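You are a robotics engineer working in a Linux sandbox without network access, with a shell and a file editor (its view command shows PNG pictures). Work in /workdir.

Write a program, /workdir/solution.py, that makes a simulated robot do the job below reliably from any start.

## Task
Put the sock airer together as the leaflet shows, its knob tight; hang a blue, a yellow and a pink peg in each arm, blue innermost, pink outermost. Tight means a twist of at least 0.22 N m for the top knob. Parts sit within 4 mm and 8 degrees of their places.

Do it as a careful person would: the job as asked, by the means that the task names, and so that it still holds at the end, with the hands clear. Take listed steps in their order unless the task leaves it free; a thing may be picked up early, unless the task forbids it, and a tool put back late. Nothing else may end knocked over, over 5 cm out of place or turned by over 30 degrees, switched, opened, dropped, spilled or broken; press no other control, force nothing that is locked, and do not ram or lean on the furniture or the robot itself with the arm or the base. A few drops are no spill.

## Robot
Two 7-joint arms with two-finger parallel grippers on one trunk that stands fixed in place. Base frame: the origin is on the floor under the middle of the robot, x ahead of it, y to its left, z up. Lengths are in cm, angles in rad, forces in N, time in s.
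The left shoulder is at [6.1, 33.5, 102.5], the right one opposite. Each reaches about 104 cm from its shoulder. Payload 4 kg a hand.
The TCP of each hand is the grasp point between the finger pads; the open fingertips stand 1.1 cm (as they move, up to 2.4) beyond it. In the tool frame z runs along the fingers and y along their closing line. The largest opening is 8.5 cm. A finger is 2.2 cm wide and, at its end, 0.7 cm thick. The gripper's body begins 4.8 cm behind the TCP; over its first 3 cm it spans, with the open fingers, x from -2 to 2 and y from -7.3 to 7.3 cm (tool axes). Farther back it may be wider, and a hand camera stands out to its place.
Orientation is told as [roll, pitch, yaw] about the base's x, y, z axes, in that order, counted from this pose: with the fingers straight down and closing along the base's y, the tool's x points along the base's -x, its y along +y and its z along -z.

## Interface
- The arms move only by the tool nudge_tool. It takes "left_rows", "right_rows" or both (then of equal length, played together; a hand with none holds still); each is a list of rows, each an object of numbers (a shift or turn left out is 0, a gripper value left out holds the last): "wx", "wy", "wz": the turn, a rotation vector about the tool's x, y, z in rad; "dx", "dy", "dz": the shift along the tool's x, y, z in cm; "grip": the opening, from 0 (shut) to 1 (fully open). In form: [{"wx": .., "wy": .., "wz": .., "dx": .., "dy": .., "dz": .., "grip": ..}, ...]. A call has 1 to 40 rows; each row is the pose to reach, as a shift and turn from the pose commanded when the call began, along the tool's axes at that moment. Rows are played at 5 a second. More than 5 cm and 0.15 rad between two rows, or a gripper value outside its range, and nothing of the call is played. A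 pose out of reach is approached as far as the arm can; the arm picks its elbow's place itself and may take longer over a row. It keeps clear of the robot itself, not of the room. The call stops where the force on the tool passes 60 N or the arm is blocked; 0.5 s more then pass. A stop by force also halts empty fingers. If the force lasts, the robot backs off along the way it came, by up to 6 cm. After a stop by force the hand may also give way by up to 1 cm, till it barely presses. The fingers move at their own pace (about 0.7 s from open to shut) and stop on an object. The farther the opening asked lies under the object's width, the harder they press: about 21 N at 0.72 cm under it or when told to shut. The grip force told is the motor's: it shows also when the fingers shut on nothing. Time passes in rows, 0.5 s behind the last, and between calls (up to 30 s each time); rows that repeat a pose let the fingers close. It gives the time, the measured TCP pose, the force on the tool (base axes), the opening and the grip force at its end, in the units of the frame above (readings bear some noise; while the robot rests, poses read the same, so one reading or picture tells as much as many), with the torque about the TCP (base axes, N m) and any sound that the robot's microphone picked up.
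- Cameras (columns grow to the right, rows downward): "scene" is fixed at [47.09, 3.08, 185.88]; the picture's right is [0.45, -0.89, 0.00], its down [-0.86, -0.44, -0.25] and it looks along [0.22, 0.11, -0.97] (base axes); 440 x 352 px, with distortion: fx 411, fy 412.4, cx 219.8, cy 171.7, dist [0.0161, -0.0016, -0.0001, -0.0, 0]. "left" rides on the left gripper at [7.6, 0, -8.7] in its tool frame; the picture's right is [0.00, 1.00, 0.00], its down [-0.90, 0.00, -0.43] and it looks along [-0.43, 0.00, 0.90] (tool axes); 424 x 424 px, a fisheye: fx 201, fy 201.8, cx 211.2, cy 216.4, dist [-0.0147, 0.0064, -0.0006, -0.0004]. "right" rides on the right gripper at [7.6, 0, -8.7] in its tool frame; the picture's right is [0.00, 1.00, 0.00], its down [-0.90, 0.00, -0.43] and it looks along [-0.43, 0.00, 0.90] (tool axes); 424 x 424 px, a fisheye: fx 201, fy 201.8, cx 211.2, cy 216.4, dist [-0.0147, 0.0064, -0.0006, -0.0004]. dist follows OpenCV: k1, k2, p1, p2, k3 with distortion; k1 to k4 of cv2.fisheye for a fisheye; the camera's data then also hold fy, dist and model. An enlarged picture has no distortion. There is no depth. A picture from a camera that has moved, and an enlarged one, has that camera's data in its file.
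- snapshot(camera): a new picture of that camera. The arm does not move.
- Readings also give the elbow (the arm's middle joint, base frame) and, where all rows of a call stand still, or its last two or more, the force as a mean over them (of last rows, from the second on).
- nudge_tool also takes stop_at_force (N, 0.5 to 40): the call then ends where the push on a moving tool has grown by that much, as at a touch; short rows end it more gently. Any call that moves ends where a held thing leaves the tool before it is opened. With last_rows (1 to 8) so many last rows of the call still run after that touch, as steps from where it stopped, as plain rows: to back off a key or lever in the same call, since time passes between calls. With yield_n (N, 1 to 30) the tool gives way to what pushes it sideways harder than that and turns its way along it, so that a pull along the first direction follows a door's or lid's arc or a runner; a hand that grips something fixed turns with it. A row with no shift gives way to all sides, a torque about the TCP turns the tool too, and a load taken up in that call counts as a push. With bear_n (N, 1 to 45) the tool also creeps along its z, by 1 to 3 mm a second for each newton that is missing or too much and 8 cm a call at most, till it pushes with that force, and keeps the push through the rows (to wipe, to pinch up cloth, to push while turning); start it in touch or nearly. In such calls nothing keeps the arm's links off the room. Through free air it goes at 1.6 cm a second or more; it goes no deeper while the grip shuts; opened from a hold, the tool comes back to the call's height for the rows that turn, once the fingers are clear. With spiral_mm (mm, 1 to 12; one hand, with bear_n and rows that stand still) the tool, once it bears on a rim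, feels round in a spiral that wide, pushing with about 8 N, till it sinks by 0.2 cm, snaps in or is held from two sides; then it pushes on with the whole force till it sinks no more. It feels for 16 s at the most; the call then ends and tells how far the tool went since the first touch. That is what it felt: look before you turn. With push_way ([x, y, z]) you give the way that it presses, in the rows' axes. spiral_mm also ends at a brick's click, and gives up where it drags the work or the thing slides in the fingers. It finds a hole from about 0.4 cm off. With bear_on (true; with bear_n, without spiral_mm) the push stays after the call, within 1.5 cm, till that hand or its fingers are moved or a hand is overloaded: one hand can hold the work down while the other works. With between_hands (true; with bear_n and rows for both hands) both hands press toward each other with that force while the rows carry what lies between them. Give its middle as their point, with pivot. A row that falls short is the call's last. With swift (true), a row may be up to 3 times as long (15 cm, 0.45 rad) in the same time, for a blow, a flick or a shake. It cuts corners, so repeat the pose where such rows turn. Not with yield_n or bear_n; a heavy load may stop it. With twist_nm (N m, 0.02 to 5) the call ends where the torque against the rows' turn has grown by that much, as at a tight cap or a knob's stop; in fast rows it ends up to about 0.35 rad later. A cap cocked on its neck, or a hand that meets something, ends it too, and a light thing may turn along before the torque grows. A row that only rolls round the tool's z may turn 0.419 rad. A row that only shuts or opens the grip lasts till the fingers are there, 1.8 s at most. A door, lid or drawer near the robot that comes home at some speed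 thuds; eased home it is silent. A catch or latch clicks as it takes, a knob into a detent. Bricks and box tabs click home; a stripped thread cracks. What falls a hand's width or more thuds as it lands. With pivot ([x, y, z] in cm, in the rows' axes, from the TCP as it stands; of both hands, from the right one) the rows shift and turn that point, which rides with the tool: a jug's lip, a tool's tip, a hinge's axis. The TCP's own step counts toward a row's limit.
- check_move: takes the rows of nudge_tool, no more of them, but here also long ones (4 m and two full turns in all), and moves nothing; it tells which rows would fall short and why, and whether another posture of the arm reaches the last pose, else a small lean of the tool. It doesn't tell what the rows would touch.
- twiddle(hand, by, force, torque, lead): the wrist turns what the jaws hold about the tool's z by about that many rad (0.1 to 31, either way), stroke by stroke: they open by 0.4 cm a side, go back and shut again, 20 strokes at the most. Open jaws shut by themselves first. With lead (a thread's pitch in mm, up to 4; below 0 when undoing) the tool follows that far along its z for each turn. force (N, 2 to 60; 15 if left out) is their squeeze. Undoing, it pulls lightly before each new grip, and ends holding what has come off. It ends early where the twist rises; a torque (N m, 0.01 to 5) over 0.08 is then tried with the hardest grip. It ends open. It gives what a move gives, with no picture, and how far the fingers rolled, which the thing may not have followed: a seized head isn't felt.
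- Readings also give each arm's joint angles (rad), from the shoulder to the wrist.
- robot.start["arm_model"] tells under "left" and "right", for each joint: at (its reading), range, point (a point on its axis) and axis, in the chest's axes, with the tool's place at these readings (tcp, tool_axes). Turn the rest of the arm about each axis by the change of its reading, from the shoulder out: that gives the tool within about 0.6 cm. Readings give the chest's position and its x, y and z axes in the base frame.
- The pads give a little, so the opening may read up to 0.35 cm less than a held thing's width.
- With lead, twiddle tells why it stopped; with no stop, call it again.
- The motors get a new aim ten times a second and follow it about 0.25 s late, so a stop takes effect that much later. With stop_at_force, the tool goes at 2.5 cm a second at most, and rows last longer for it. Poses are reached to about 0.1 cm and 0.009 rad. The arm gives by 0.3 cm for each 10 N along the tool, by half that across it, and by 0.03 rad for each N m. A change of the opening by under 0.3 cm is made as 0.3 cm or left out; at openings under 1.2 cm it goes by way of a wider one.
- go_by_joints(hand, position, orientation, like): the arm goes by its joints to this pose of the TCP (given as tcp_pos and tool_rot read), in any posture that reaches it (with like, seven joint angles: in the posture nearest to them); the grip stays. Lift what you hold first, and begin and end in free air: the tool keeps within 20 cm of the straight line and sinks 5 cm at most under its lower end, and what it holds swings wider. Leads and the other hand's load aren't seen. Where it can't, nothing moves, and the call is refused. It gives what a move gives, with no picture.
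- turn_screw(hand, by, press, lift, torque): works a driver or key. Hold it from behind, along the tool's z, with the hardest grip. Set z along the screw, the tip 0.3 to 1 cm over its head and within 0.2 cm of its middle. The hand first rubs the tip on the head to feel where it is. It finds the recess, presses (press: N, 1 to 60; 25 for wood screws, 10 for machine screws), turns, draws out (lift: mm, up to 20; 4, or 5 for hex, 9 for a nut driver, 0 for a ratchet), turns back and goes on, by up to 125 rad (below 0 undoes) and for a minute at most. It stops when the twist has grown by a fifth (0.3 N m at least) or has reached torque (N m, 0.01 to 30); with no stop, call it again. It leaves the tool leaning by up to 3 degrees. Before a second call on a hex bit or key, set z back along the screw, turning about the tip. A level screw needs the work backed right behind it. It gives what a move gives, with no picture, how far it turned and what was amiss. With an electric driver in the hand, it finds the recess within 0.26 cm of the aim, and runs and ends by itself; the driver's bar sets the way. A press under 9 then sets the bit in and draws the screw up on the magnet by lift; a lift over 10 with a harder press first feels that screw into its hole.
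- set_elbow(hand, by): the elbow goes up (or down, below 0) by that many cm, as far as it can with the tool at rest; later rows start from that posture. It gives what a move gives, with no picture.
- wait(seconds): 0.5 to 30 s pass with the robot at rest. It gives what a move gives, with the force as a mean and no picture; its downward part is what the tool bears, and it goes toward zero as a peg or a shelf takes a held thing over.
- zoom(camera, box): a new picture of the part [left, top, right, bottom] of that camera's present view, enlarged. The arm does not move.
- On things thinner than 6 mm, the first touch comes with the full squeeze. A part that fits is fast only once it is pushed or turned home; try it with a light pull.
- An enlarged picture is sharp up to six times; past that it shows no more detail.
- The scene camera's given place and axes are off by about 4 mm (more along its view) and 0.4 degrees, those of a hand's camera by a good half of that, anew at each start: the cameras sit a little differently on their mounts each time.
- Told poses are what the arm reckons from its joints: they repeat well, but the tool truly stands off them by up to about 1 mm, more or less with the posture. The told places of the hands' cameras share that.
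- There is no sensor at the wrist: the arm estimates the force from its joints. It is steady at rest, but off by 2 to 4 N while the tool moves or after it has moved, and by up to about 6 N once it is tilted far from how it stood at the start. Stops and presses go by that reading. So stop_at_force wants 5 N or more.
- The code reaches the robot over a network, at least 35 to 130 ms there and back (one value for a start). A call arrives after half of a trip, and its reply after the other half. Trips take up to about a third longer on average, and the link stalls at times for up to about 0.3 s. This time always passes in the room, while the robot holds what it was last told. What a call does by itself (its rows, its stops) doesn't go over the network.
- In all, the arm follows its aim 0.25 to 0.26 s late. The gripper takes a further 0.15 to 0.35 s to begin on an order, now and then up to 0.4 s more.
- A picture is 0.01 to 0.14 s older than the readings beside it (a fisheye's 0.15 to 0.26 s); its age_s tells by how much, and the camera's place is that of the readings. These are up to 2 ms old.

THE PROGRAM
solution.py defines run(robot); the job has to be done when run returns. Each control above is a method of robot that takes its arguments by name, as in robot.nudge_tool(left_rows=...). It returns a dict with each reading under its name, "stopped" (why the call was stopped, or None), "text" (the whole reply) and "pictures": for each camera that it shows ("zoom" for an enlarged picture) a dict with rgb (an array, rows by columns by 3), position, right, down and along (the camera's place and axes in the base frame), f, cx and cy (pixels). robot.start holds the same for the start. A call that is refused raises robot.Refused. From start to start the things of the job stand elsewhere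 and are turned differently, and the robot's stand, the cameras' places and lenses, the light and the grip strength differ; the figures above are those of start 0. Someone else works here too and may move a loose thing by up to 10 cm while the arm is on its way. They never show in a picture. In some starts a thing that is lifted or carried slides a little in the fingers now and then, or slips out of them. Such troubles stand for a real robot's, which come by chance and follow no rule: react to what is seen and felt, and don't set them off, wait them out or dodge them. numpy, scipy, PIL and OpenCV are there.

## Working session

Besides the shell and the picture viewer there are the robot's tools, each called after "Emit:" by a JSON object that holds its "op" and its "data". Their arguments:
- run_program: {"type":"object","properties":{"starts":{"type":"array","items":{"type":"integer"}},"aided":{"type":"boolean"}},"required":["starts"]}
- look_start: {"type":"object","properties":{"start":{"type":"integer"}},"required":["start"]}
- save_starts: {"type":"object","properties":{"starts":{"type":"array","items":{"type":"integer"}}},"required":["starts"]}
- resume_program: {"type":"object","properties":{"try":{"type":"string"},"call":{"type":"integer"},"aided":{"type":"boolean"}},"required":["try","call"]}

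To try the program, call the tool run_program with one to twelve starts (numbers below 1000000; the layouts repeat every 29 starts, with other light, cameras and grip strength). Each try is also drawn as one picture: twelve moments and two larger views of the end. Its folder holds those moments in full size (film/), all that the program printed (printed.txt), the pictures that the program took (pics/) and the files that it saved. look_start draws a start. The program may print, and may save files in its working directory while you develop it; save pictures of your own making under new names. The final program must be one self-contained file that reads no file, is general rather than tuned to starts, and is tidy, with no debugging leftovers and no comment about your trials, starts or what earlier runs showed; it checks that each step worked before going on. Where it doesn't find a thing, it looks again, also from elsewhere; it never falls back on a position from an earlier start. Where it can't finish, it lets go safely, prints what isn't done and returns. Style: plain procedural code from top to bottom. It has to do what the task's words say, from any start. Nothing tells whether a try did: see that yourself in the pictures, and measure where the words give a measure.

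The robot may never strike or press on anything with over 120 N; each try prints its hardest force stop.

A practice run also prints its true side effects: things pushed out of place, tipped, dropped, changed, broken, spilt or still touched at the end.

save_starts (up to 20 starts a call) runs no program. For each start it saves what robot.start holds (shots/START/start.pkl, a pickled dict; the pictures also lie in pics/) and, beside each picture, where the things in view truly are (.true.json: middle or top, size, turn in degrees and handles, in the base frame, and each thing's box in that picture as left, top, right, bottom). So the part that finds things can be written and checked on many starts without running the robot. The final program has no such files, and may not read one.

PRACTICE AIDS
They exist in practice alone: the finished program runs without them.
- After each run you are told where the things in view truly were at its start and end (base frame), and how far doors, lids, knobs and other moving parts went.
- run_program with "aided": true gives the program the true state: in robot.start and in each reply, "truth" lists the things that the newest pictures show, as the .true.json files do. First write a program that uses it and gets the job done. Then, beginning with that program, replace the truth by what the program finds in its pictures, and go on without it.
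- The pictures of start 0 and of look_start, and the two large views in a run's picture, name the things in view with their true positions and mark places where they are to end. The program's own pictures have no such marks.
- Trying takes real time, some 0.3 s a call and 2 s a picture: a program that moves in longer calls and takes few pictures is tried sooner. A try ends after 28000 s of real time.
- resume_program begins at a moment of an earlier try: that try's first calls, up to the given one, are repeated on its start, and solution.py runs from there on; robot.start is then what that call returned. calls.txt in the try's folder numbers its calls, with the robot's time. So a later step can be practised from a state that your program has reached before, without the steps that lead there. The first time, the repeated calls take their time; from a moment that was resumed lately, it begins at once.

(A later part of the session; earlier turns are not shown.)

```bash
cd /workdir; ls -R runs/003_start0 | head -80; cut -c1-1500 runs/003_start0/printed.txt | sed -e "s/'truth': \[.*//" | tail -n +2 | cut -c1-700; cat runs/003_start0/calls.txt | cut -c1-200
```

```text
runs/003_start0:
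calls.txt
film
film.png
pics
printed.txt
solution.py
z.pkl

runs/003_start0/film:
00_0s.png
01_0s.png
02_0s.png
03_0s.png
04_0s.png
05_0s.png
06_2s.png
07_2s.png
08_2s.png
09_2s.png
10_2s.png
11_2s.png

runs/003_start0/pics:
000_left.json
000_left.png
000_right.json
000_right.png
000_scene.json
000_scene.png
001_zoom.json
001_zoom.png
002_zoom.json
002_zoom.png
003_zoom.json
003_zoom.png
004_zoom.json
004_zoom.png
005_zoom.json
005_zoom.png
006_zoom.json
006_zoom.png
007_zoom.json
007_zoom.png
008_zoom.json
008_zoom.png
009_zoom.json
009_zoom.png
010_zoom.json
010_zoom.png
011_zoom.json
011_zoom.png
012_left.json
012_left.png
leaf1 {'position': array([ 47.09,   3.08, 185.88]), 'right': array([ 0.4546, -0.8907,  0.    ]), 'down': array([-0.8622, -0.44  , -0.2512]), 'along': array([ 0.2237,  0.1142, -0.9679]), 'f': 1452.1, 'cx': 95.7, 'cy': 602.8, 'age_s': 0.079, 'rgb': (351, 440, 3)} 0.5392403602600098 dict_keys(['stopped', 'text', '3.53 times; it has an f, cx and cy of its own', 'truth', 'pictures']) 3.53 times; it has an f, cx and cy of its own
leaf2 {'position': array([ 47.09,   3.08, 185.88]), 'right': array([ 0.4546, -0.8907,  0.    ]), 'down': array([-0.8622, -0.44  , -0.2512]), 'along': array([ 0.2237,  0.1142, -0.9679]), 'f': 1449.7, 'cx': -202.6, 'cy': 566.7, 'age_s': 0.106, 'rgb': (351, 440, 3)} 0.27415966987609863 dict_keys(['stopped', 'text', '3.53 times; it has an f, cx and cy of its own', 'truth', 'pictures']) 3.53 times; it has an f, cx and cy of its own
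leaf3 {'position': array([ 47.09,   3.08, 185.88]), 'right': array([ 0.4546, -0.8907,  0.    ]), 'down': array([-0.8622, -0.44  , -0.2512]), 'along': array([ 0.2237,  0.1142, -0.9679]), 'f': 1703.3, 'cx': -142.8, 'cy': 460.7, 'age_s': 0.099, 'rgb': (351, 440, 3)} 0.24487543106079102 dict_keys(['stopped', 'text', '4.14 times; it has an f, cx and cy of its own', 'truth', 'pictures']) 4.14 times; it has an f, cx and cy of its own
foot {'position': array([ 47.09,   3.08, 185.88]), 'right': array([ 0.4546, -0.8907,  0.    ]), 'down': array([-0.8622, -0.44  , -0.2512]), 'along': array([ 0.2237,  0.1142, -0.9679]), 'f': 2066.9, 'cx': 269.3, 'cy': 183.9, 'age_s': 0.103, 'rgb': (351, 440, 3)} 0.2620413303375244 dict_keys(['stopped', 'text', '5.03 times; it has an f, cx and cy of its own', 'truth', 'pictures']) 5.03 times; it has an f, cx and cy of its own
post {'position': array([ 47.09,   3.08, 185.88]), 'right': array([ 0.4546, -0.8907,  0.    ]), 'down': array([-0.8622, -0.44  , -0.2512]), 'along': array([ 0.2237,  0.1142, -0.9679]), 'f': 2069.3, 'cx': 545.8, 'cy': 559.7, 'age_s': 0.106, 'rgb': (351, 440, 3)} 0.2501816749572754 dict_keys(['stopped', 'text', '5.03 times; it has an f, cx and cy of its own', 'truth', 'pictures']) 5.03 times; it has an f, cx and cy of its own
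hub {'position': array([ 47.09,   3.08, 185.88]), 'right': array([ 0.4546, -0.8907,  0.    ]), 'down': array([-0.8622, -0.44  , -0.2512]), 'along': array([ 0.2237,  0.1142, -0.9679]), 'f': 1810.6, 'cx': -220.9, 'cy': -14.6, 'age_s': 0.099, 'rgb': (351, 440, 3)} 0.2617807388305664 dict_keys(['stopped', 'text', '4.41 times; it has an f, cx and cy of its own', 'truth', 'pictures']) 4.41 times; it has an f, cx and cy of its own
knob {'position': array([ 47.09,   3.08, 185.88]), 'right': array([ 0.4546, -0.8907,  0.    ]), 'down': array([-0.8622, -0.44  , -0.2512]), 'along': array([ 0.2237,  0.1142, -0.9679]), 'f': 1610.9, 'cx': -406.0, 'cy': -71.4, 'age_s': 0.093, 'rgb': (351, 440, 3)} 0.2582664489746094 dict_keys(['stopped', 'text', '3.92 times; it has an f, cx and cy of its own', 'truth', 'pictures']) 3.92 times; it has an f, cx and cy of its own
pegs {'position': array([ 47.09,   3.08, 185.88]), 'right': array([ 0.4546, -0.8907,  0.    ]), 'down': array([-0.8622, -0.44  , -0.2512]), 'along': array([ 0.2237,  0.1142, -0.9679]), 'f': 1608.0, 'cx': 658.3, 'cy': 240.2, 'age_s': 0.096, 'rgb': (351, 440, 3)} 0.3034236431121826 dict_keys(['stopped', 'text', '3.91 times; it has an f, cx and cy of its own', 'truth', 'pictures']) 3.91 times; it has an f, cx and cy of its own
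all {'position': array([ 47.09,   3.08, 185.88]), 'right': array([ 0.4546, -0.8907,  0.    ]), 'down': array([-0.8622, -0.44  , -0.2512]), 'along': array([ 0.2237,  0.1142, -0.9679]), 'f': 412.1, 'cx': 219.7, 'cy': 171.0, 'age_s': 0.1, 'rgb': (351, 440, 3)} 0.2912440299987793 dict_keys(['stopped', 'text', '1.00 times; it has an f, cx and cy of its own', 'truth', 'pictures']) 1.00 times; it has an f, cx and cy of its own
hand {'position': array([ 37.63,  43.43, 112.54]), 'right': array([4.e-04, 1.e+00, 6.e-04]), 'down': array([ 9.025e-01, -5.000e-04,  4.306e-01]), 'along': array([ 4.306e-01,  3.000e-04, -9.025e-01]), 'f': 318.4, 'cx': 209.8, 'cy': 222.7, 'age_s': 0.172, 'rgb': (424, 424, 3)} 0.45392537117004395 dict_keys(['stopped', 'text', '1.58 times; it has an f, cx and cy of its own', 'truth', 'pictures']) 1.58 times; it has an f, cx and cy of its own
hand2 {'position': array([ 37.63,  43.43, 112.54]), 'right': array([3.e-04, 1.e+00, 6.e-04]), 'down': array([ 9.025e-01, -5.000e-04,  4.306e-01]), 'along': array([ 4.306e-01,  3.000e-04, -9.025e-01]), 'f': 1135.8, 'cx': 127.2, 'cy': -20.2, 'age_s': 0.198, 'rgb': (424, 424, 3)} 0.33641672134399414 dict_keys(['stopped', 'text', '5.65 times; it has an f, cx and cy of its own', 'truth', 'pictures']) 5.65 times; it has an f, cx and cy of its own
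dict_keys(['stopped', 'text', 'taken', 'truth', 'pictures']) taken dict_keys(['left'])
dict_keys(['stopped', 'text', 'clock', 'left_tcp_pos', 'left_tool_rot', 'left_force', 'left_wrist_torque', 'left_opening', 'left_gripper_force', 'left_joint angles', 'left_elbow', 'right_tcp_pos', 'right_tool_rot', 'right_force', 'right_wrist_torque', 'right_opening', 'right_gripper_force', 'right_joint angles', 'right_elbow', "left joints allow a turn about the tool's z of", 'chest position', 'chest axes', 'truth', 'pictures']) clock: 1.8
left_tcp_pos: [49.26, 43.41, 103.87]
left_tool_rot: [0.0, 0.002, 0.0]
left_force: [0.5, 0.4, -0.1]
left_wrist_torque: [-0.32, 0.07, -0.07]
left_opening: 8.52
left_gripper_force: 0.2
left_joint angles: [0.138, 0.358, 0.543, 1.484, -0.185, 1.353, -2.724]
left_elbow: [20.99, 31.59, 141.8]
right_tcp_pos: [37.36, -4.11, 106.15]
right_tool_rot: [0.0, 0.0, 0.0]
right_force: [-0.1, 0.2, -0.1]
right_wrist_torque: [-0.07, 0.05, 0.01]
right_opening: 8.52
right_gripper_force: 0.0
right_joint angles: [0.634, 0.29, -0.148, 1.47, 0.042, 1.386, 2.36]
right_elbow: [15.9, -26.4, 142.8]
left joints allow a turn about the tool's z of: [6.283, -0.349]
chest position: [-0.01, -0.02, 102.49]
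chest axes: [[1.0, 0.0, -0.0001], [0.0, 1.0, 0.0], [0.0001, 0.0, 1.0]] dict_keys([]) 0.6141715049743652
{'stopped': None, 'text': 'left hand would fall short: row 2 (row 2: joint 4 at its end (1 is at the shoulder); short by 48.0 cm and 0.0 rad; no clear posture reaches the last pose from here)', 'left hand would fall short': 'row 2 (row 2: joint 4 at its end (1 is at the shoulder); short by 48.0 cm and 0.0 rad; no clear posture reaches the last pose from here)', 
{'stopped': None, 'text': 'every row is in reach', 'every row is in reach': '', 
{'stopped': None, 'text': 'left hand would fall short: row 2 (row 2: joint 6, 7 at its end (1 is at the shoulder); short by 15.8 cm and 2.391 rad; another posture of the arm reaches the last pose)', 'left hand would fall short': 'row 2 (row 2: joint 6, 7 at its end (1 is at the shoulder); short by 15.8 cm and 2.391 rad; another posture of the arm reaches the last pose)', 
['Refused', '__class__', '__copy__', '__deepcopy__', '__delattr__', '__dict__', '__dir__', '__doc__', '__eq__', '__firstlineno__', '__format__', '__ge__', '__getattr__', '__getattribute__', '__getstate__', '__gt__', '__hash__', '__init__', '__init_subclass__', '__le__', '__lt__', '__module__', '__ne__', '__new__', '__reduce__', '__reduce_ex__', '__repr__', '__setattr__', '__sizeof__', '__static_attributes__', '__str__', '__subclasshook__', '__weakref__', '_answer', '_n', 'start']
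1 0.1 s zoom
2 0.2 s zoom
3 0.2 s zoom
4 0.3 s zoom
5 0.4 s zoom
6 0.4 s zoom
7 0.5 s zoom
8 0.6 s zoom
9 0.6 s zoom
10 0.7 s zoom
11 0.8 s zoom
12 0.8 s snapshot
13 1.8 s nudge_tool
14 1.8 s check_move
15 1.9 s check_move
16 1.9 s check_move
```

```bash
cd /workdir; cat > dev/mont.py <<'E'
import sys
from PIL import Image, ImageDraw
def mont(files,out,cols=4,scale=1.0,label=True):
    ims=[Image.open(f).convert('RGB') if isinstance(f,str) else Image.fromarray(f) for f in files]
    ims=[i.resize((int(i.width*scale),int(i.height*scale)),Image.LANCZOS) for i in ims]
    w=max(i.width for i in ims);h=max(i.height for i in ims)
    rows=(len(ims)+cols-1)//cols
    W=Image.new('RGB',(w*min(cols,len(ims)),h*rows))
    for k,i in enumerate(ims):
        if label and isinstance(files[k],str): ImageDraw.Draw(i).text((2,2),files[k].split('/')[-1],fill=(255,0,0))
        W.paste(i,(w*(k%cols),h*(k//cols)))
    W.save(out)
if __name__=='__main__':
    mont(sys.argv[3:],'/workdir/pics/a.png',int(sys.argv[1]),float(sys.argv[2]))
E
python3 dev/mont.py 3 1.4 runs/003_start0/pics/00[1-8]_zoom.png runs/003_start0/pics/011_zoom.png
```

```text
(no output)
```

View /workdir/pics/a.png

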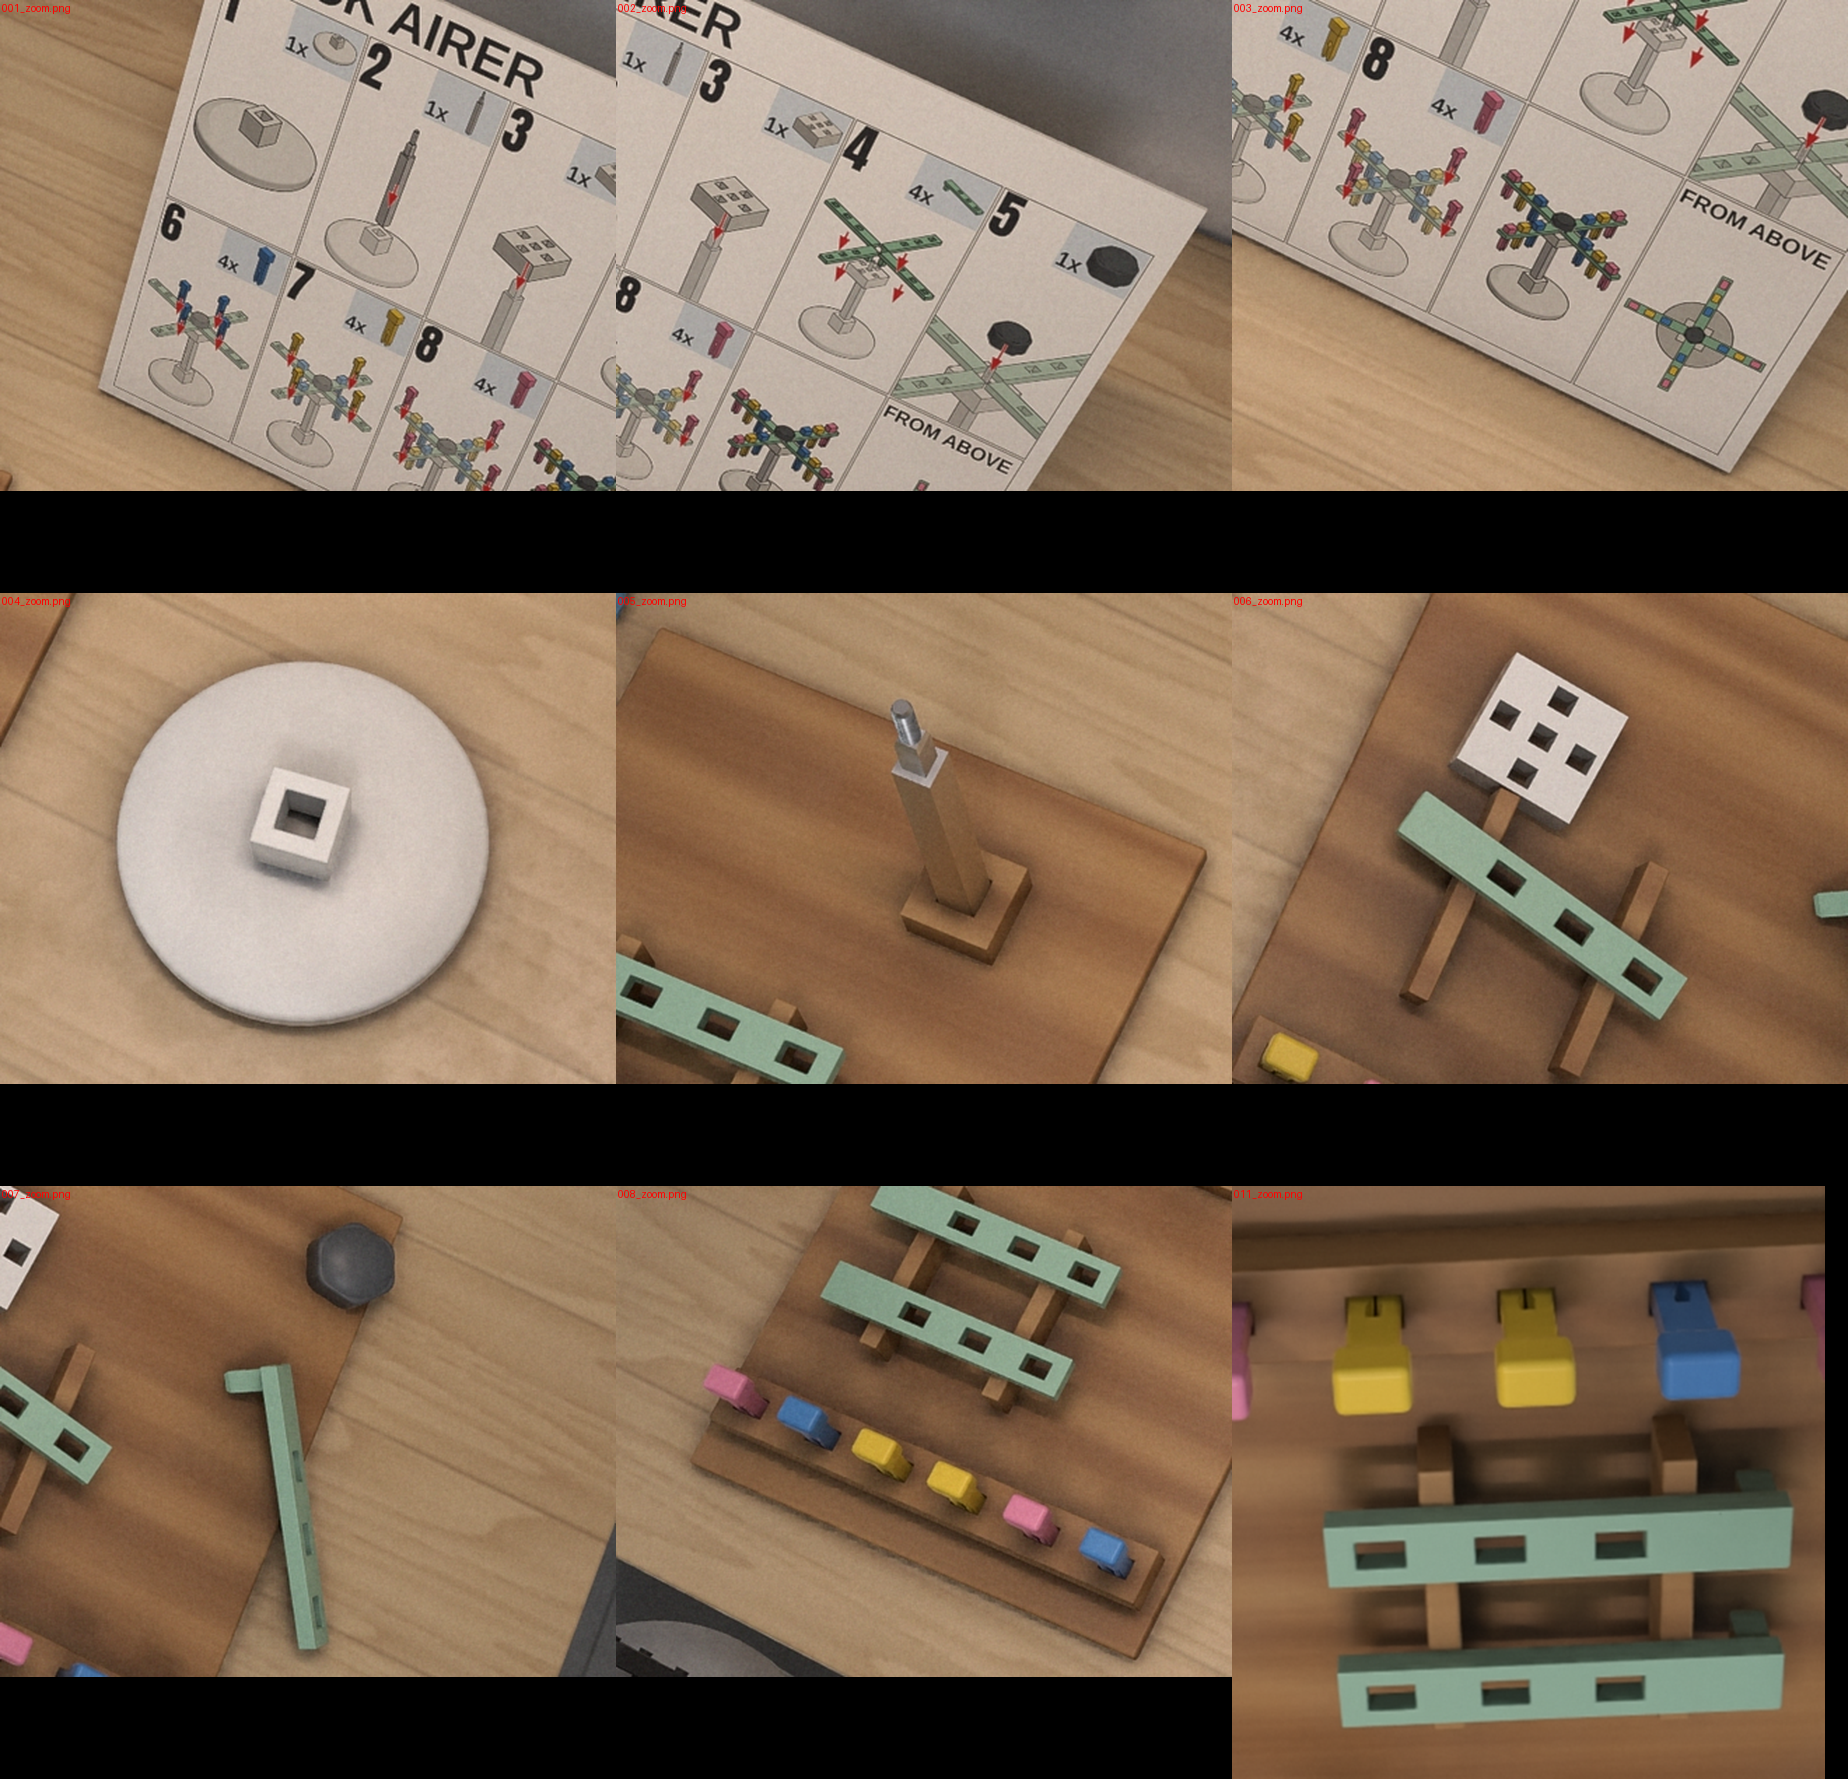

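```bash
cd /workdir; cat > dev/x_base.py <<'E'
import numpy as np, cv2, pickle, time
from scipy.spatial.transform import Rotation as Rot
DOWN=np.diag([-1.,1,-1])
S={}
def unit(v):
    v=np.asarray(v,float); return v/np.linalg.norm(v)
def rv(v): return cv2.Rodrigues(np.asarray(v,float))[0]
def logr(R): return Rot.from_matrix(R).as_rotvec()
def pose(p=(0,0,0),R=None):
    T=np.eye(4); T[:3,3]=p
    if R is not None: T[:3,:3]=R
    return T
inv=np.linalg.inv
def note(r):
    if 'left_tcp_pos' in r: S['r']=r
    return r
def tcp(h):
    r=S['r']; return pose(r[h+'_tcp_pos'],Rot.from_euler('xyz',r[h+'_tool_rot']).as_matrix()@DOWN)
def row(D,grip=None):
    w=logr(D[:3,:3]); d=D[:3,3]
    r=dict(zip(['wx','wy','wz','dx','dy','dz'],map(float,[*w,*d])))
    if grip is not None: r['grip']=float(grip)
    return r
def between(A,B,s):
    return pose(A[:3,3]*(1-s)+B[:3,3]*s,A[:3,:3]@rv(s*logr(A[:3,:3].T@B[:3,:3])))
def rep(h,tag=''):
    r=S['r']; print(tag,'t',r['clock'],'p',r[h+'_tcp_pos'],r[h+'_tool_rot'],'F',r[h+'_force'],'M',r[h+'_wrist_torque'],'op',r[h+'_opening'],r[h+'_gripper_force'],'q',r[h+'_joint angles'],r['stopped'],[ (k,v) for k,v in r.items() if not k.startswith(('left','right','chest','truth','pict','text','clock','stopped','arm_model'))])
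def move(h,B,step=4.,turn=.12,hold=0,tag='',**kw):
    A=tcp(h); n=int(max(np.linalg.norm(B[:3,3]-A[:3,3])/step,np.linalg.norm(logr(A[:3,:3].T@B[:3,:3]))/turn))+1
    rows=[row(inv(A)@between(A,B,(k+1)/n)) for k in range(n)]
    rows+=rows[-1:]*hold
    t=time.time()
    r=note(S['robot'].nudge_tool(**{h+'_rows':rows[:40]},**kw))
    C=tcp(h)
    print('err',(C[:3,3]-B[:3,3]).round(2),logr(C[:3,:3]@B[:3,:3].T).round(3),'real %.1f'%(time.time()-t),end=' '); rep(h,tag)
    return r
def grip(h,w,**kw):
    r=note(S['robot'].nudge_tool(**{h+'_rows':[{'grip':w/8.5}]},**kw)); rep(h,'grip %.2f'%w); return r
def tool(p,yaw=0,lean=0):
    """yaw about base z (deg); lean (deg) about tool y, fingers pointing away from the camera side"""
    return pose(p,rv([0,0,np.radians(yaw)])@rv([0,-np.radians(lean),0])@DOWN)
def campose(p): return pose(p['position'],np.array([p['right'],p['down'],p['along']]).T)
def begin(robot):
    S['robot']=robot; note(robot.start); S['pics']={}; S['lens']={}; S['mount']={}
    for c in ['scene','left','right']:
        p=robot.start['pictures'].get(c) or robot.snapshot(camera=c)['pictures'][c]
        S['lens'][c]=p
        S['mount'][c]=campose(p) if c=='scene' else inv(tcp(c))@campose(p)
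def rawpix(c,P):
    L=S['lens'][c]; C=S['mount'][c] if c=='scene' else tcp(c)@S['mount'][c]
    q=(np.asarray(P,float)-C[:3,3])@C[:3,:3]
    r=np.hypot(q[0],q[1])+1e-9
    k=np.arctan2(r,q[2])/r if c!='scene' else 1/q[2]
    return np.array([L['cx']+L['f']*k*q[0],L['cy']+L['fy']*k*q[1]]),np.linalg.norm(q)
def zoom(c,P,rad,name):
    u,d=rawpix(c,P); s=max(S['lens'][c]['f']*np.arctan(rad/d),30)
    H,W=S['lens'][c]['rgb'].shape[:2]
    box=[int(max(u[0]-s,0)),int(max(u[1]-s,0)),int(min(u[0]+s,W)),int(min(u[1]+s,H))]
    r=S['robot'].zoom(camera=c,box=box); p=dict(r['pictures']['zoom']); p['cam']=c; p['truth']=r.get('truth')
    p['tcp']={h:tcp(h) for h in ['left','right']}; p['read']={k:v for k,v in S['r'].items() if k not in('pictures','truth')}
    S['pics'][name]=p; pickle.dump(S['pics'],open('z.pkl','wb')); return p
def snap(c,name):
    r=S['robot'].snapshot(camera=c); p=dict(r['pictures'][c]); p['cam']=c; p['truth']=r.get('truth'); p['tcp']={h:tcp(h) for h in ['left','right']}
    S['pics'][name]=p; pickle.dump(S['pics'],open('z.pkl','wb')); return p
def shift(T,d):
    T=T.copy(); T[:3,3]+=d; return T
E
cat > dev/x1.py <<'E'
def run(robot):
    begin(robot)
    L,R='left','right'
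    # peg
    move(L,tool([60.4,42.6,86],3)); move(L,tool([60.4,42.6,86],3));move(L,tool([60.4,42.6,86],3))
    snap(L,'peg_snap'); zoom(L,[60.4,42.6,77],3,'peg_rack')
    move(L,tool([60.4,42.6,86],-87))
    grip(L,3.5); zoom(L,[60.4,42.6,77],3,'peg_rack2'); snap(L,'peg_snap2')
    move(L,tool([60.4,42.6,79.3],-87),step=2)
    grip(L,0)
    snap(L,'peg_snap3')
    move(L,tool([60.4,42.6,90],-87),step=1)
    zoom(L,[60.4,42.6,87],3.5,'peg_hand')
    move(L,tool([60,15,95],-90))
    move(R,tool([57,-5,97],90,60))
    zoom(R,[60,15,92],3.5,'peg_side')
    zoom(R,[60,15,100],12,'hand_side')
    snap(R,'hand_snap')
    move(L,tool([60,15,95],0))
    zoom(R,[60,15,92],3.5,'peg_front')
    zoom(R,[60,15,100],12,'hand_front')
    snap(R,'hand_snap2')
    move(R,tool([60,-15,97],0,0))
    move(L,tool([60.4,42.6,90],-87))
    move(L,tool([60.4,42.6,83],-87));move(L,tool([60.4,42.6,83],-87))
    move(L,tool([60.4,42.6,79.3],-87),step=.5,stop_at_force=6)
    grip(L,3.5)
    move(L,tool([60.4,42.6,95],-87))
    grip(L,8.5)
    move(L,tool([72,40.9,93],0,60))
    zoom(L,[83.2,40.9,88.5],3,'post_top'); zoom(L,[83.2,40.9,82],10,'post_all')
    move(L,tool([65,19.2,95],0,10))
    move(L,tool([71.9,19.2,85],0,10))
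    zoom(L,[71.9,19.2,76],3,'socket'); zoom(L,[71.9,19.2,74],8.5,'foot')
    move(L,tool([62,19.2,82],0,45))
    zoom(L,[71.9,19.2,76],3,'socket2'); zoom(L,[71.9,19.2,74],8.5,'foot2')
    move(R,tool([76,-11.8,83],0,15))
    zoom(R,[78.1,-11.8,74.5],4.3,'hub')
    p=zoom('scene',[83,-26,74.5],4.3,'knob0'); print([t for t in p['truth'] if 'knob' in t['name']])
    move(R,tool([78,-27,83],0,35))
    zoom(R,[84,-28,74.5],4.3,'knob')
    zoom(R,[72.6,-30.1,73.3],7.5,'arm_side')
    move(R,tool([60,-20,97],0,0))
E
cat dev/x_base.py dev/x1.py > solution.py
```

```text
(no output)
```

Emit:
{"op": "run_program", "data": {"starts": [0], "aided": true}}

```text
start 0: the program ran to its end; ended at 56 s after 48 calls; force stops 0; side effects: none; picture: runs/004_start0/film.png
truly, at the start (base frame, cm): airer foot middle [71.9, 19.2, 74.6], turned 10.0 degrees; square post middle [83.2, 40.9, 81.8], turned -87.0 degrees; square hub middle [78.1, -11.8, 74.0], turned -5.0 degrees; slotted arm middle [67.6, 47.9, 74.7], turned -87.0 degrees; slotted arm middle [73.1, 48.2, 74.7], turned -87.0 degrees; slotted arm middle [71.1, -14.5, 74.7], turned -100.0 degrees; slotted arm middle [72.6, -30.1, 73.3], turned -148.0 degrees; pink airer peg middle [59.7, 55.2, 75.9], turned -87.0 degrees; blue airer peg middle [59.9, 51.0, 75.9], turned -87.0 degrees; yellow airer peg middle [60.2, 46.8, 75.9], turned -87.0 degrees; yellow airer peg middle [60.4, 42.6, 75.9], turned -87.0 degrees; pink airer peg middle [60.6, 38.4, 75.9], turned -87.0 degrees; blue airer peg middle [60.8, 34.2, 75.9], turned -87.0 degrees; yellow airer peg middle [60.0, -7.4, 75.9], turned -90.0 degrees; pink airer peg middle [60.0, -11.6, 75.9], turned -90.0 degrees; blue airer peg middle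 [60.0, -15.8, 75.9], turned -90.0 degrees
truly, at the end (base frame, cm): airer foot middle [71.9, 19.2, 74.6], turned 10.0 degrees; square post middle [83.2, 40.9, 81.8], turned -87.0 degrees; square hub middle [78.1, -11.8, 74.0], turned -5.0 degrees; slotted arm middle [67.6, 47.9, 74.7], turned -87.0 degrees; slotted arm middle [73.1, 48.2, 74.7], turned -87.0 degrees; slotted arm middle [71.1, -14.5, 74.7], turned -100.0 degrees; slotted arm middle [72.6, -30.1, 73.3], turned -148.0 degrees; pink airer peg middle [59.7, 55.2, 75.9], turned -87.0 degrees; blue airer peg middle [59.9, 51.0, 75.9], turned -87.0 degrees; yellow airer peg middle [60.2, 46.8, 75.9], turned -87.0 degrees; yellow airer peg middle [60.4, 42.6, 75.9], turned -87.0 degrees; pink airer peg middle [60.6, 38.4, 75.9], turned -87.0 degrees; blue airer peg middle [60.8, 34.2, 75.9], turned -87.0 degrees; yellow airer peg middle [60.0, -7.4, 75.9], turned -90.0 degrees; pink airer peg middle [60.0, -11.6, 75.9], turned -90.0 degrees; blue airer peg middle [60.0, -15.8, 75.9], turned -90.0 degrees
.0, -1.515] F [0.0, 0.7, -0.5] M [-0.24, -0.19, 0.16] op 1.4 20.5 q [0.077, 0.813, 0.459, 1.424, -0.393, 0.997, -1.155] None []
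err [0.01 0.03 0.04] [0.    0.    0.003] real 2.2  t 35.1 p [60.41, 42.63, 79.34] [0.0, 0.0, -1.515] F [-0.7, 0.5, -0.2] M [-0.17, -0.11, 0.12] op 1.4 20.9 q [0.066, 0.866, 0.438, 1.449, -0.417, 0.922, -1.138] None []
grip 3.50 t 36.5 p [60.41, 42.63, 79.35] [0.0, 0.0, -1.515] F [-0.7, 0.5, 0.0] M [-0.15, -0.11, 0.12] op 3.48 0.0 q [0.066, 0.866, 0.438, 1.449, -0.417, 0.922, -1.138] None []
err [ 0.07 -0.06  0.03] [ 0.005  0.005 -0.004] real 1.2  t 37.8 p [60.47, 42.54, 95.03] [-0.005, 0.005, -1.522] F [0.6, -0.1, -0.8] M [-0.32, 0.1, 0.05] op 3.48 0.0 q [0.094, 0.682, 0.504, 1.25, -0.316, 1.292, -1.216] None []
grip 8.50 t 39.2 p [60.42, 42.55, 94.95] [-0.003, 0.002, -1.524] F [1.1, 0.9, 0.2] M [-0.2, 0.28, 0.22] op 8.52 0.1 q [0.091, 0.681, 0.501, 1.255, -0.318, 1.288, -1.213] None []
err [0.09 0.05 0.13] [ 0.    -0.002 -0.001] real 2.6  t 43.1 p [72.09, 40.95, 93.13] [0.001, -1.049, -0.002] F [1.0, 2.3, -1.1] M [-0.09, 0.16, 0.02] op 8.52 0.1 q [0.155, 0.682, 0.511, 2.021, -2.55, 0.705, -0.632] None []
err [-0.02 -0.09 -0.04] [ 0.    -0.     0.005] real 1.9  t 46.2 p [64.98, 19.11, 94.96] [0.0, -0.175, 0.005] F [0.6, 2.1, 0.3] M [-0.54, 0.23, -0.04] op 8.52 0.0 q [-0.096, 0.763, -0.705, 1.23, -2.553, -1.169, -0.628] None []
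err [ 0.07 -0.03  0.01] [ 0.     0.006 -0.004] real 0.8  t 47.6 p [71.97, 19.17, 85.01] [0.0, -0.169, -0.004] F [1.2, 0.4, 0.8] M [-0.26, 0.25, 0.0] op 8.52 0.0 q [-0.038, 1.011, -0.646, 1.044, -2.477, -1.105, -0.574] None []
err [-0.02  0.05 -0.05] [-0.004 -0.005  0.001] real 2.1  t 50.9 p [61.98, 19.25, 81.95] [-0.005, -0.79, 0.005] F [0.9, 1.0, 0.2] M [0.0, 0.21, 0.3] op 8.52 0.1 q [1.03, 0.958, 0.972, 2.159, -2.529, 0.564, -1.288] None []
err [-0.03  0.09 -0.02] [-0.002  0.008  0.003] real 1.3  t 52.9 p [75.97, -11.71, 82.98] [-0.002, -0.254, 0.004] F [1.7, 1.4, 0.0] M [-0.3, 0.18, -0.03] op 8.52 0.0 q [-0.021, 1.36, -1.401, 0.862, 1.489, 1.41, 2.306] None []
[]
err [-0.08 -0.09 -0.08] [-0.    -0.002 -0.002] real 0.9  t 54.5 p [77.92, -27.09, 82.92] [0.0, -0.613, -0.002] F [2.0, 0.9, -0.2] M [-0.07, 0.14, -0.12] op 8.52 0.2 q [-0.466, 1.337, -1.37, 1.452, 1.866, 1.082, 2.016] None []
err [-0.02  0.   -0.07] [ 0.    -0.007  0.003] real 1.1  t 56.4 p [59.98, -20.0, 96.93] [0.0, -0.007, 0.003] F [1.3, 0.6, -0.3] M [-0.06, 0.27, -0.11] op 8.52 0.1 q [-0.291, 1.094, -1.55, 1.178, 1.126, 1.726, 2.227] None []
```

```bash
cd /workdir; head -16 runs/004_start0/printed.txt | cut -c1-230; cat > dev/zshow.py <<'E'
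import sys,pickle
sys.path.insert(0,'/workdir/dev')
from mont import mont
import glob
run=glob.glob(f'/workdir/runs/{sys.argv[1]}*')[0]
z=pickle.load(open(run+'/z.pkl','rb'))
names=sys.argv[4:] or list(z)
print(names)
mont([z[n]['rgb'] for n in names],'/workdir/pics/a.png',int(sys.argv[2]),float(sys.argv[3]))
E
python3 dev/zshow.py 004 5 0.95
```

```text
err [ 0.05  0.02 -0.01] [-0.002 -0.     0.004] real 1.3  t 2.0 p [60.45, 42.62, 85.99] [-0.002, 0.0, 0.056] F [0.6, 0.5, -0.1] M [-0.17, 0.02, 0.05] op 8.52 0.0 q [0.082, 0.775, 0.475, 1.391, -0.375, 1.066, -2.738] None []
err [-0.03 -0.1   0.03] [ 0.005  0.002 -0.007] real 0.5  t 2.7 p [60.37, 42.5, 86.03] [0.005, 0.002, 0.045] F [0.5, -0.1, -0.7] M [-0.37, 0.16, -0.01] op 8.52 0.1 q [0.089, 0.771, 0.476, 1.395, -0.368, 1.065, -2.738] None []
err [-0.03  0.08 -0.03] [-0.003 -0.002  0.005] real 0.5  t 3.5 p [60.37, 42.68, 85.97] [-0.003, -0.002, 0.057] F [0.0, -0.7, 0.4] M [-0.1, 0.01, 0.09] op 8.52 0.0 q [0.08, 0.771, 0.473, 1.396, -0.377, 1.063, -2.737] None []
err [0.   0.02 0.06] [-0.     0.005 -0.002] real 2.1  t 7.0 p [60.4, 42.62, 86.06] [-0.005, 0.0, -1.52] F [-0.3, -0.6, 0.0] M [-0.01, 0.2, 0.06] op 8.52 0.0 q [-0.138, 0.745, 0.072, 1.375, -0.056, 1.028, -1.403] None []
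grip 3.50 t 8.6 p [60.41, 42.62, 86.07] [-0.005, 0.002, -1.52] F [-0.1, 0.1, -0.5] M [-0.01, 0.19, 0.04] op 3.52 0.1 q [-0.136, 0.745, 0.072, 1.374, -0.054, 1.03, -1.403] None []
err [-0.05 -0.03 -0.06] [-0.003 -0.003 -0.002] real 0.8  t 10.0 p [60.35, 42.57, 79.24] [0.003, -0.003, -1.52] F [0.4, 0.3, 0.3] M [-0.15, 0.04, 0.3] op 3.52 0.0 q [-0.14, 0.836, 0.07, 1.445, -0.073, 0.86, -1.388] None []
grip 0.00 t 11.4 p [60.36, 42.57, 79.24] [0.003, -0.003, -1.52] F [0.3, 0.3, 0.3] M [-0.15, 0.02, 0.29] op 1.4 20.8 q [-0.14, 0.836, 0.07, 1.445, -0.073, 0.859, -1.388] None []
err [ 0.05 -0.01  0.07] [-0.003 -0.003 -0.002] real 2.7  t 14.2 p [60.45, 42.59, 90.07] [0.003, -0.003, -1.52] F [0.2, -0.2, -0.8] M [-0.44, 0.12, -0.11] op 1.4 20.7 q [-0.14, 0.693, 0.072, 1.333, -0.056, 1.114, -1.403] None []
err [ 0.07  0.01 -0.22] [0.007 0.002 0.005] real 2.2  t 16.5 p [60.07, 15.01, 94.78] [-0.002, 0.007, -1.566] F [0.3, 0.6, -0.2] M [-0.21, -0.15, 0.07] op 1.4 20.9 q [0.351, 0.695, 0.056, 1.169, -0.031, 1.281, -1.874] None []
err [-3.44  0.18  1.57] [-0.143  0.143 -0.249] real 4.4  t 20.9 p [53.56, -4.82, 98.57] [0.194, -0.878, 1.161] F [0.2, 0.3, 2.0] M [-0.32, -0.05, 0.08] op 8.52 0.1 q [-0.377, 1.751, -2.335, 1.777, 1.539, 1.461, 3.056] None []
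err [ 0.06 -0.08  0.06] [0. 0. 0.] real 3.8  t 24.6 p [60.06, 14.92, 95.06] [0.0, 0.0, 0.0] F [0.9, 0.0, 0.1] M [-0.13, 0.2, 0.04] op 1.4 21.0 q [0.737, 0.799, 0.887, 1.189, -0.599, 1.408, -3.061] None []
err [0.03 0.   0.09] [ 0.002 -0.002  0.002] real 3.2  t 28.0 p [60.03, -15.0, 97.09] [0.002, -0.002, 0.002] F [1.4, 1.7, 2.2] M [-0.36, 0.24, 0.04] op 8.52 0.1 q [-0.171, 1.134, -1.595, 1.103, 1.187, 1.78, 2.164] None []
err [-0.03  0.01 -0.04] [-0.002 -0.005  0.002] real 3.5  t 31.2 p [60.37, 42.61, 89.96] [0.005, -0.002, -1.516] F [-0.4, -0.4, -0.5] M [0.0, 0.01, 0.07] op 1.4 20.1 q [0.091, 0.723, 0.49, 1.351, -0.351, 1.15, -1.187] None []
err [0.   0.02 0.02] [ 0.     0.    -0.006] real 1.0  t 32.2 p [60.4, 42.62, 83.02] [0.0, 0.0, -1.524] F [0.8, 0.2, -0.7] M [-0.12, 0.11, 0.06] op 1.4 21.1 q [0.075, 0.812, 0.457, 1.422, -0.391, 0.998, -1.148] None []
err [-0.04  0.01 -0.03] [0.    0.    0.003] real 0.8  t 32.9 p [60.36, 42.61, 82.97] [0.0, 0.0, -1.515] F [0.0, 0.7, -0.5] M [-0.24, -0.19, 0.16] op 1.4 20.5 q [0.077, 0.813, 0.459, 1.424, -0.393, 0.997, -1.155] None []
err [0.01 0.03 0.04] [0.    0.    0.003] real 2.2  t 35.1 p [60.41, 42.63, 79.34] [0.0, 0.0, -1.515] F [-0.7, 0.5, -0.2] M [-0.17, -0.11, 0.12] op 1.4 20.9 q [0.066, 0.866, 0.438, 1.449, -0.417, 0.922, -1.138] None []
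['peg_snap', 'peg_rack', 'peg_rack2', 'peg_snap2', 'peg_snap3', 'peg_hand', 'peg_side', 'hand_side', 'hand_snap', 'peg_front', 'hand_front', 'hand_snap2', 'post_top', 'post_all', 'socket', 'foot', 'socket2', 'foot2', 'hub', 'knob0', 'knob', 'arm_side']
```

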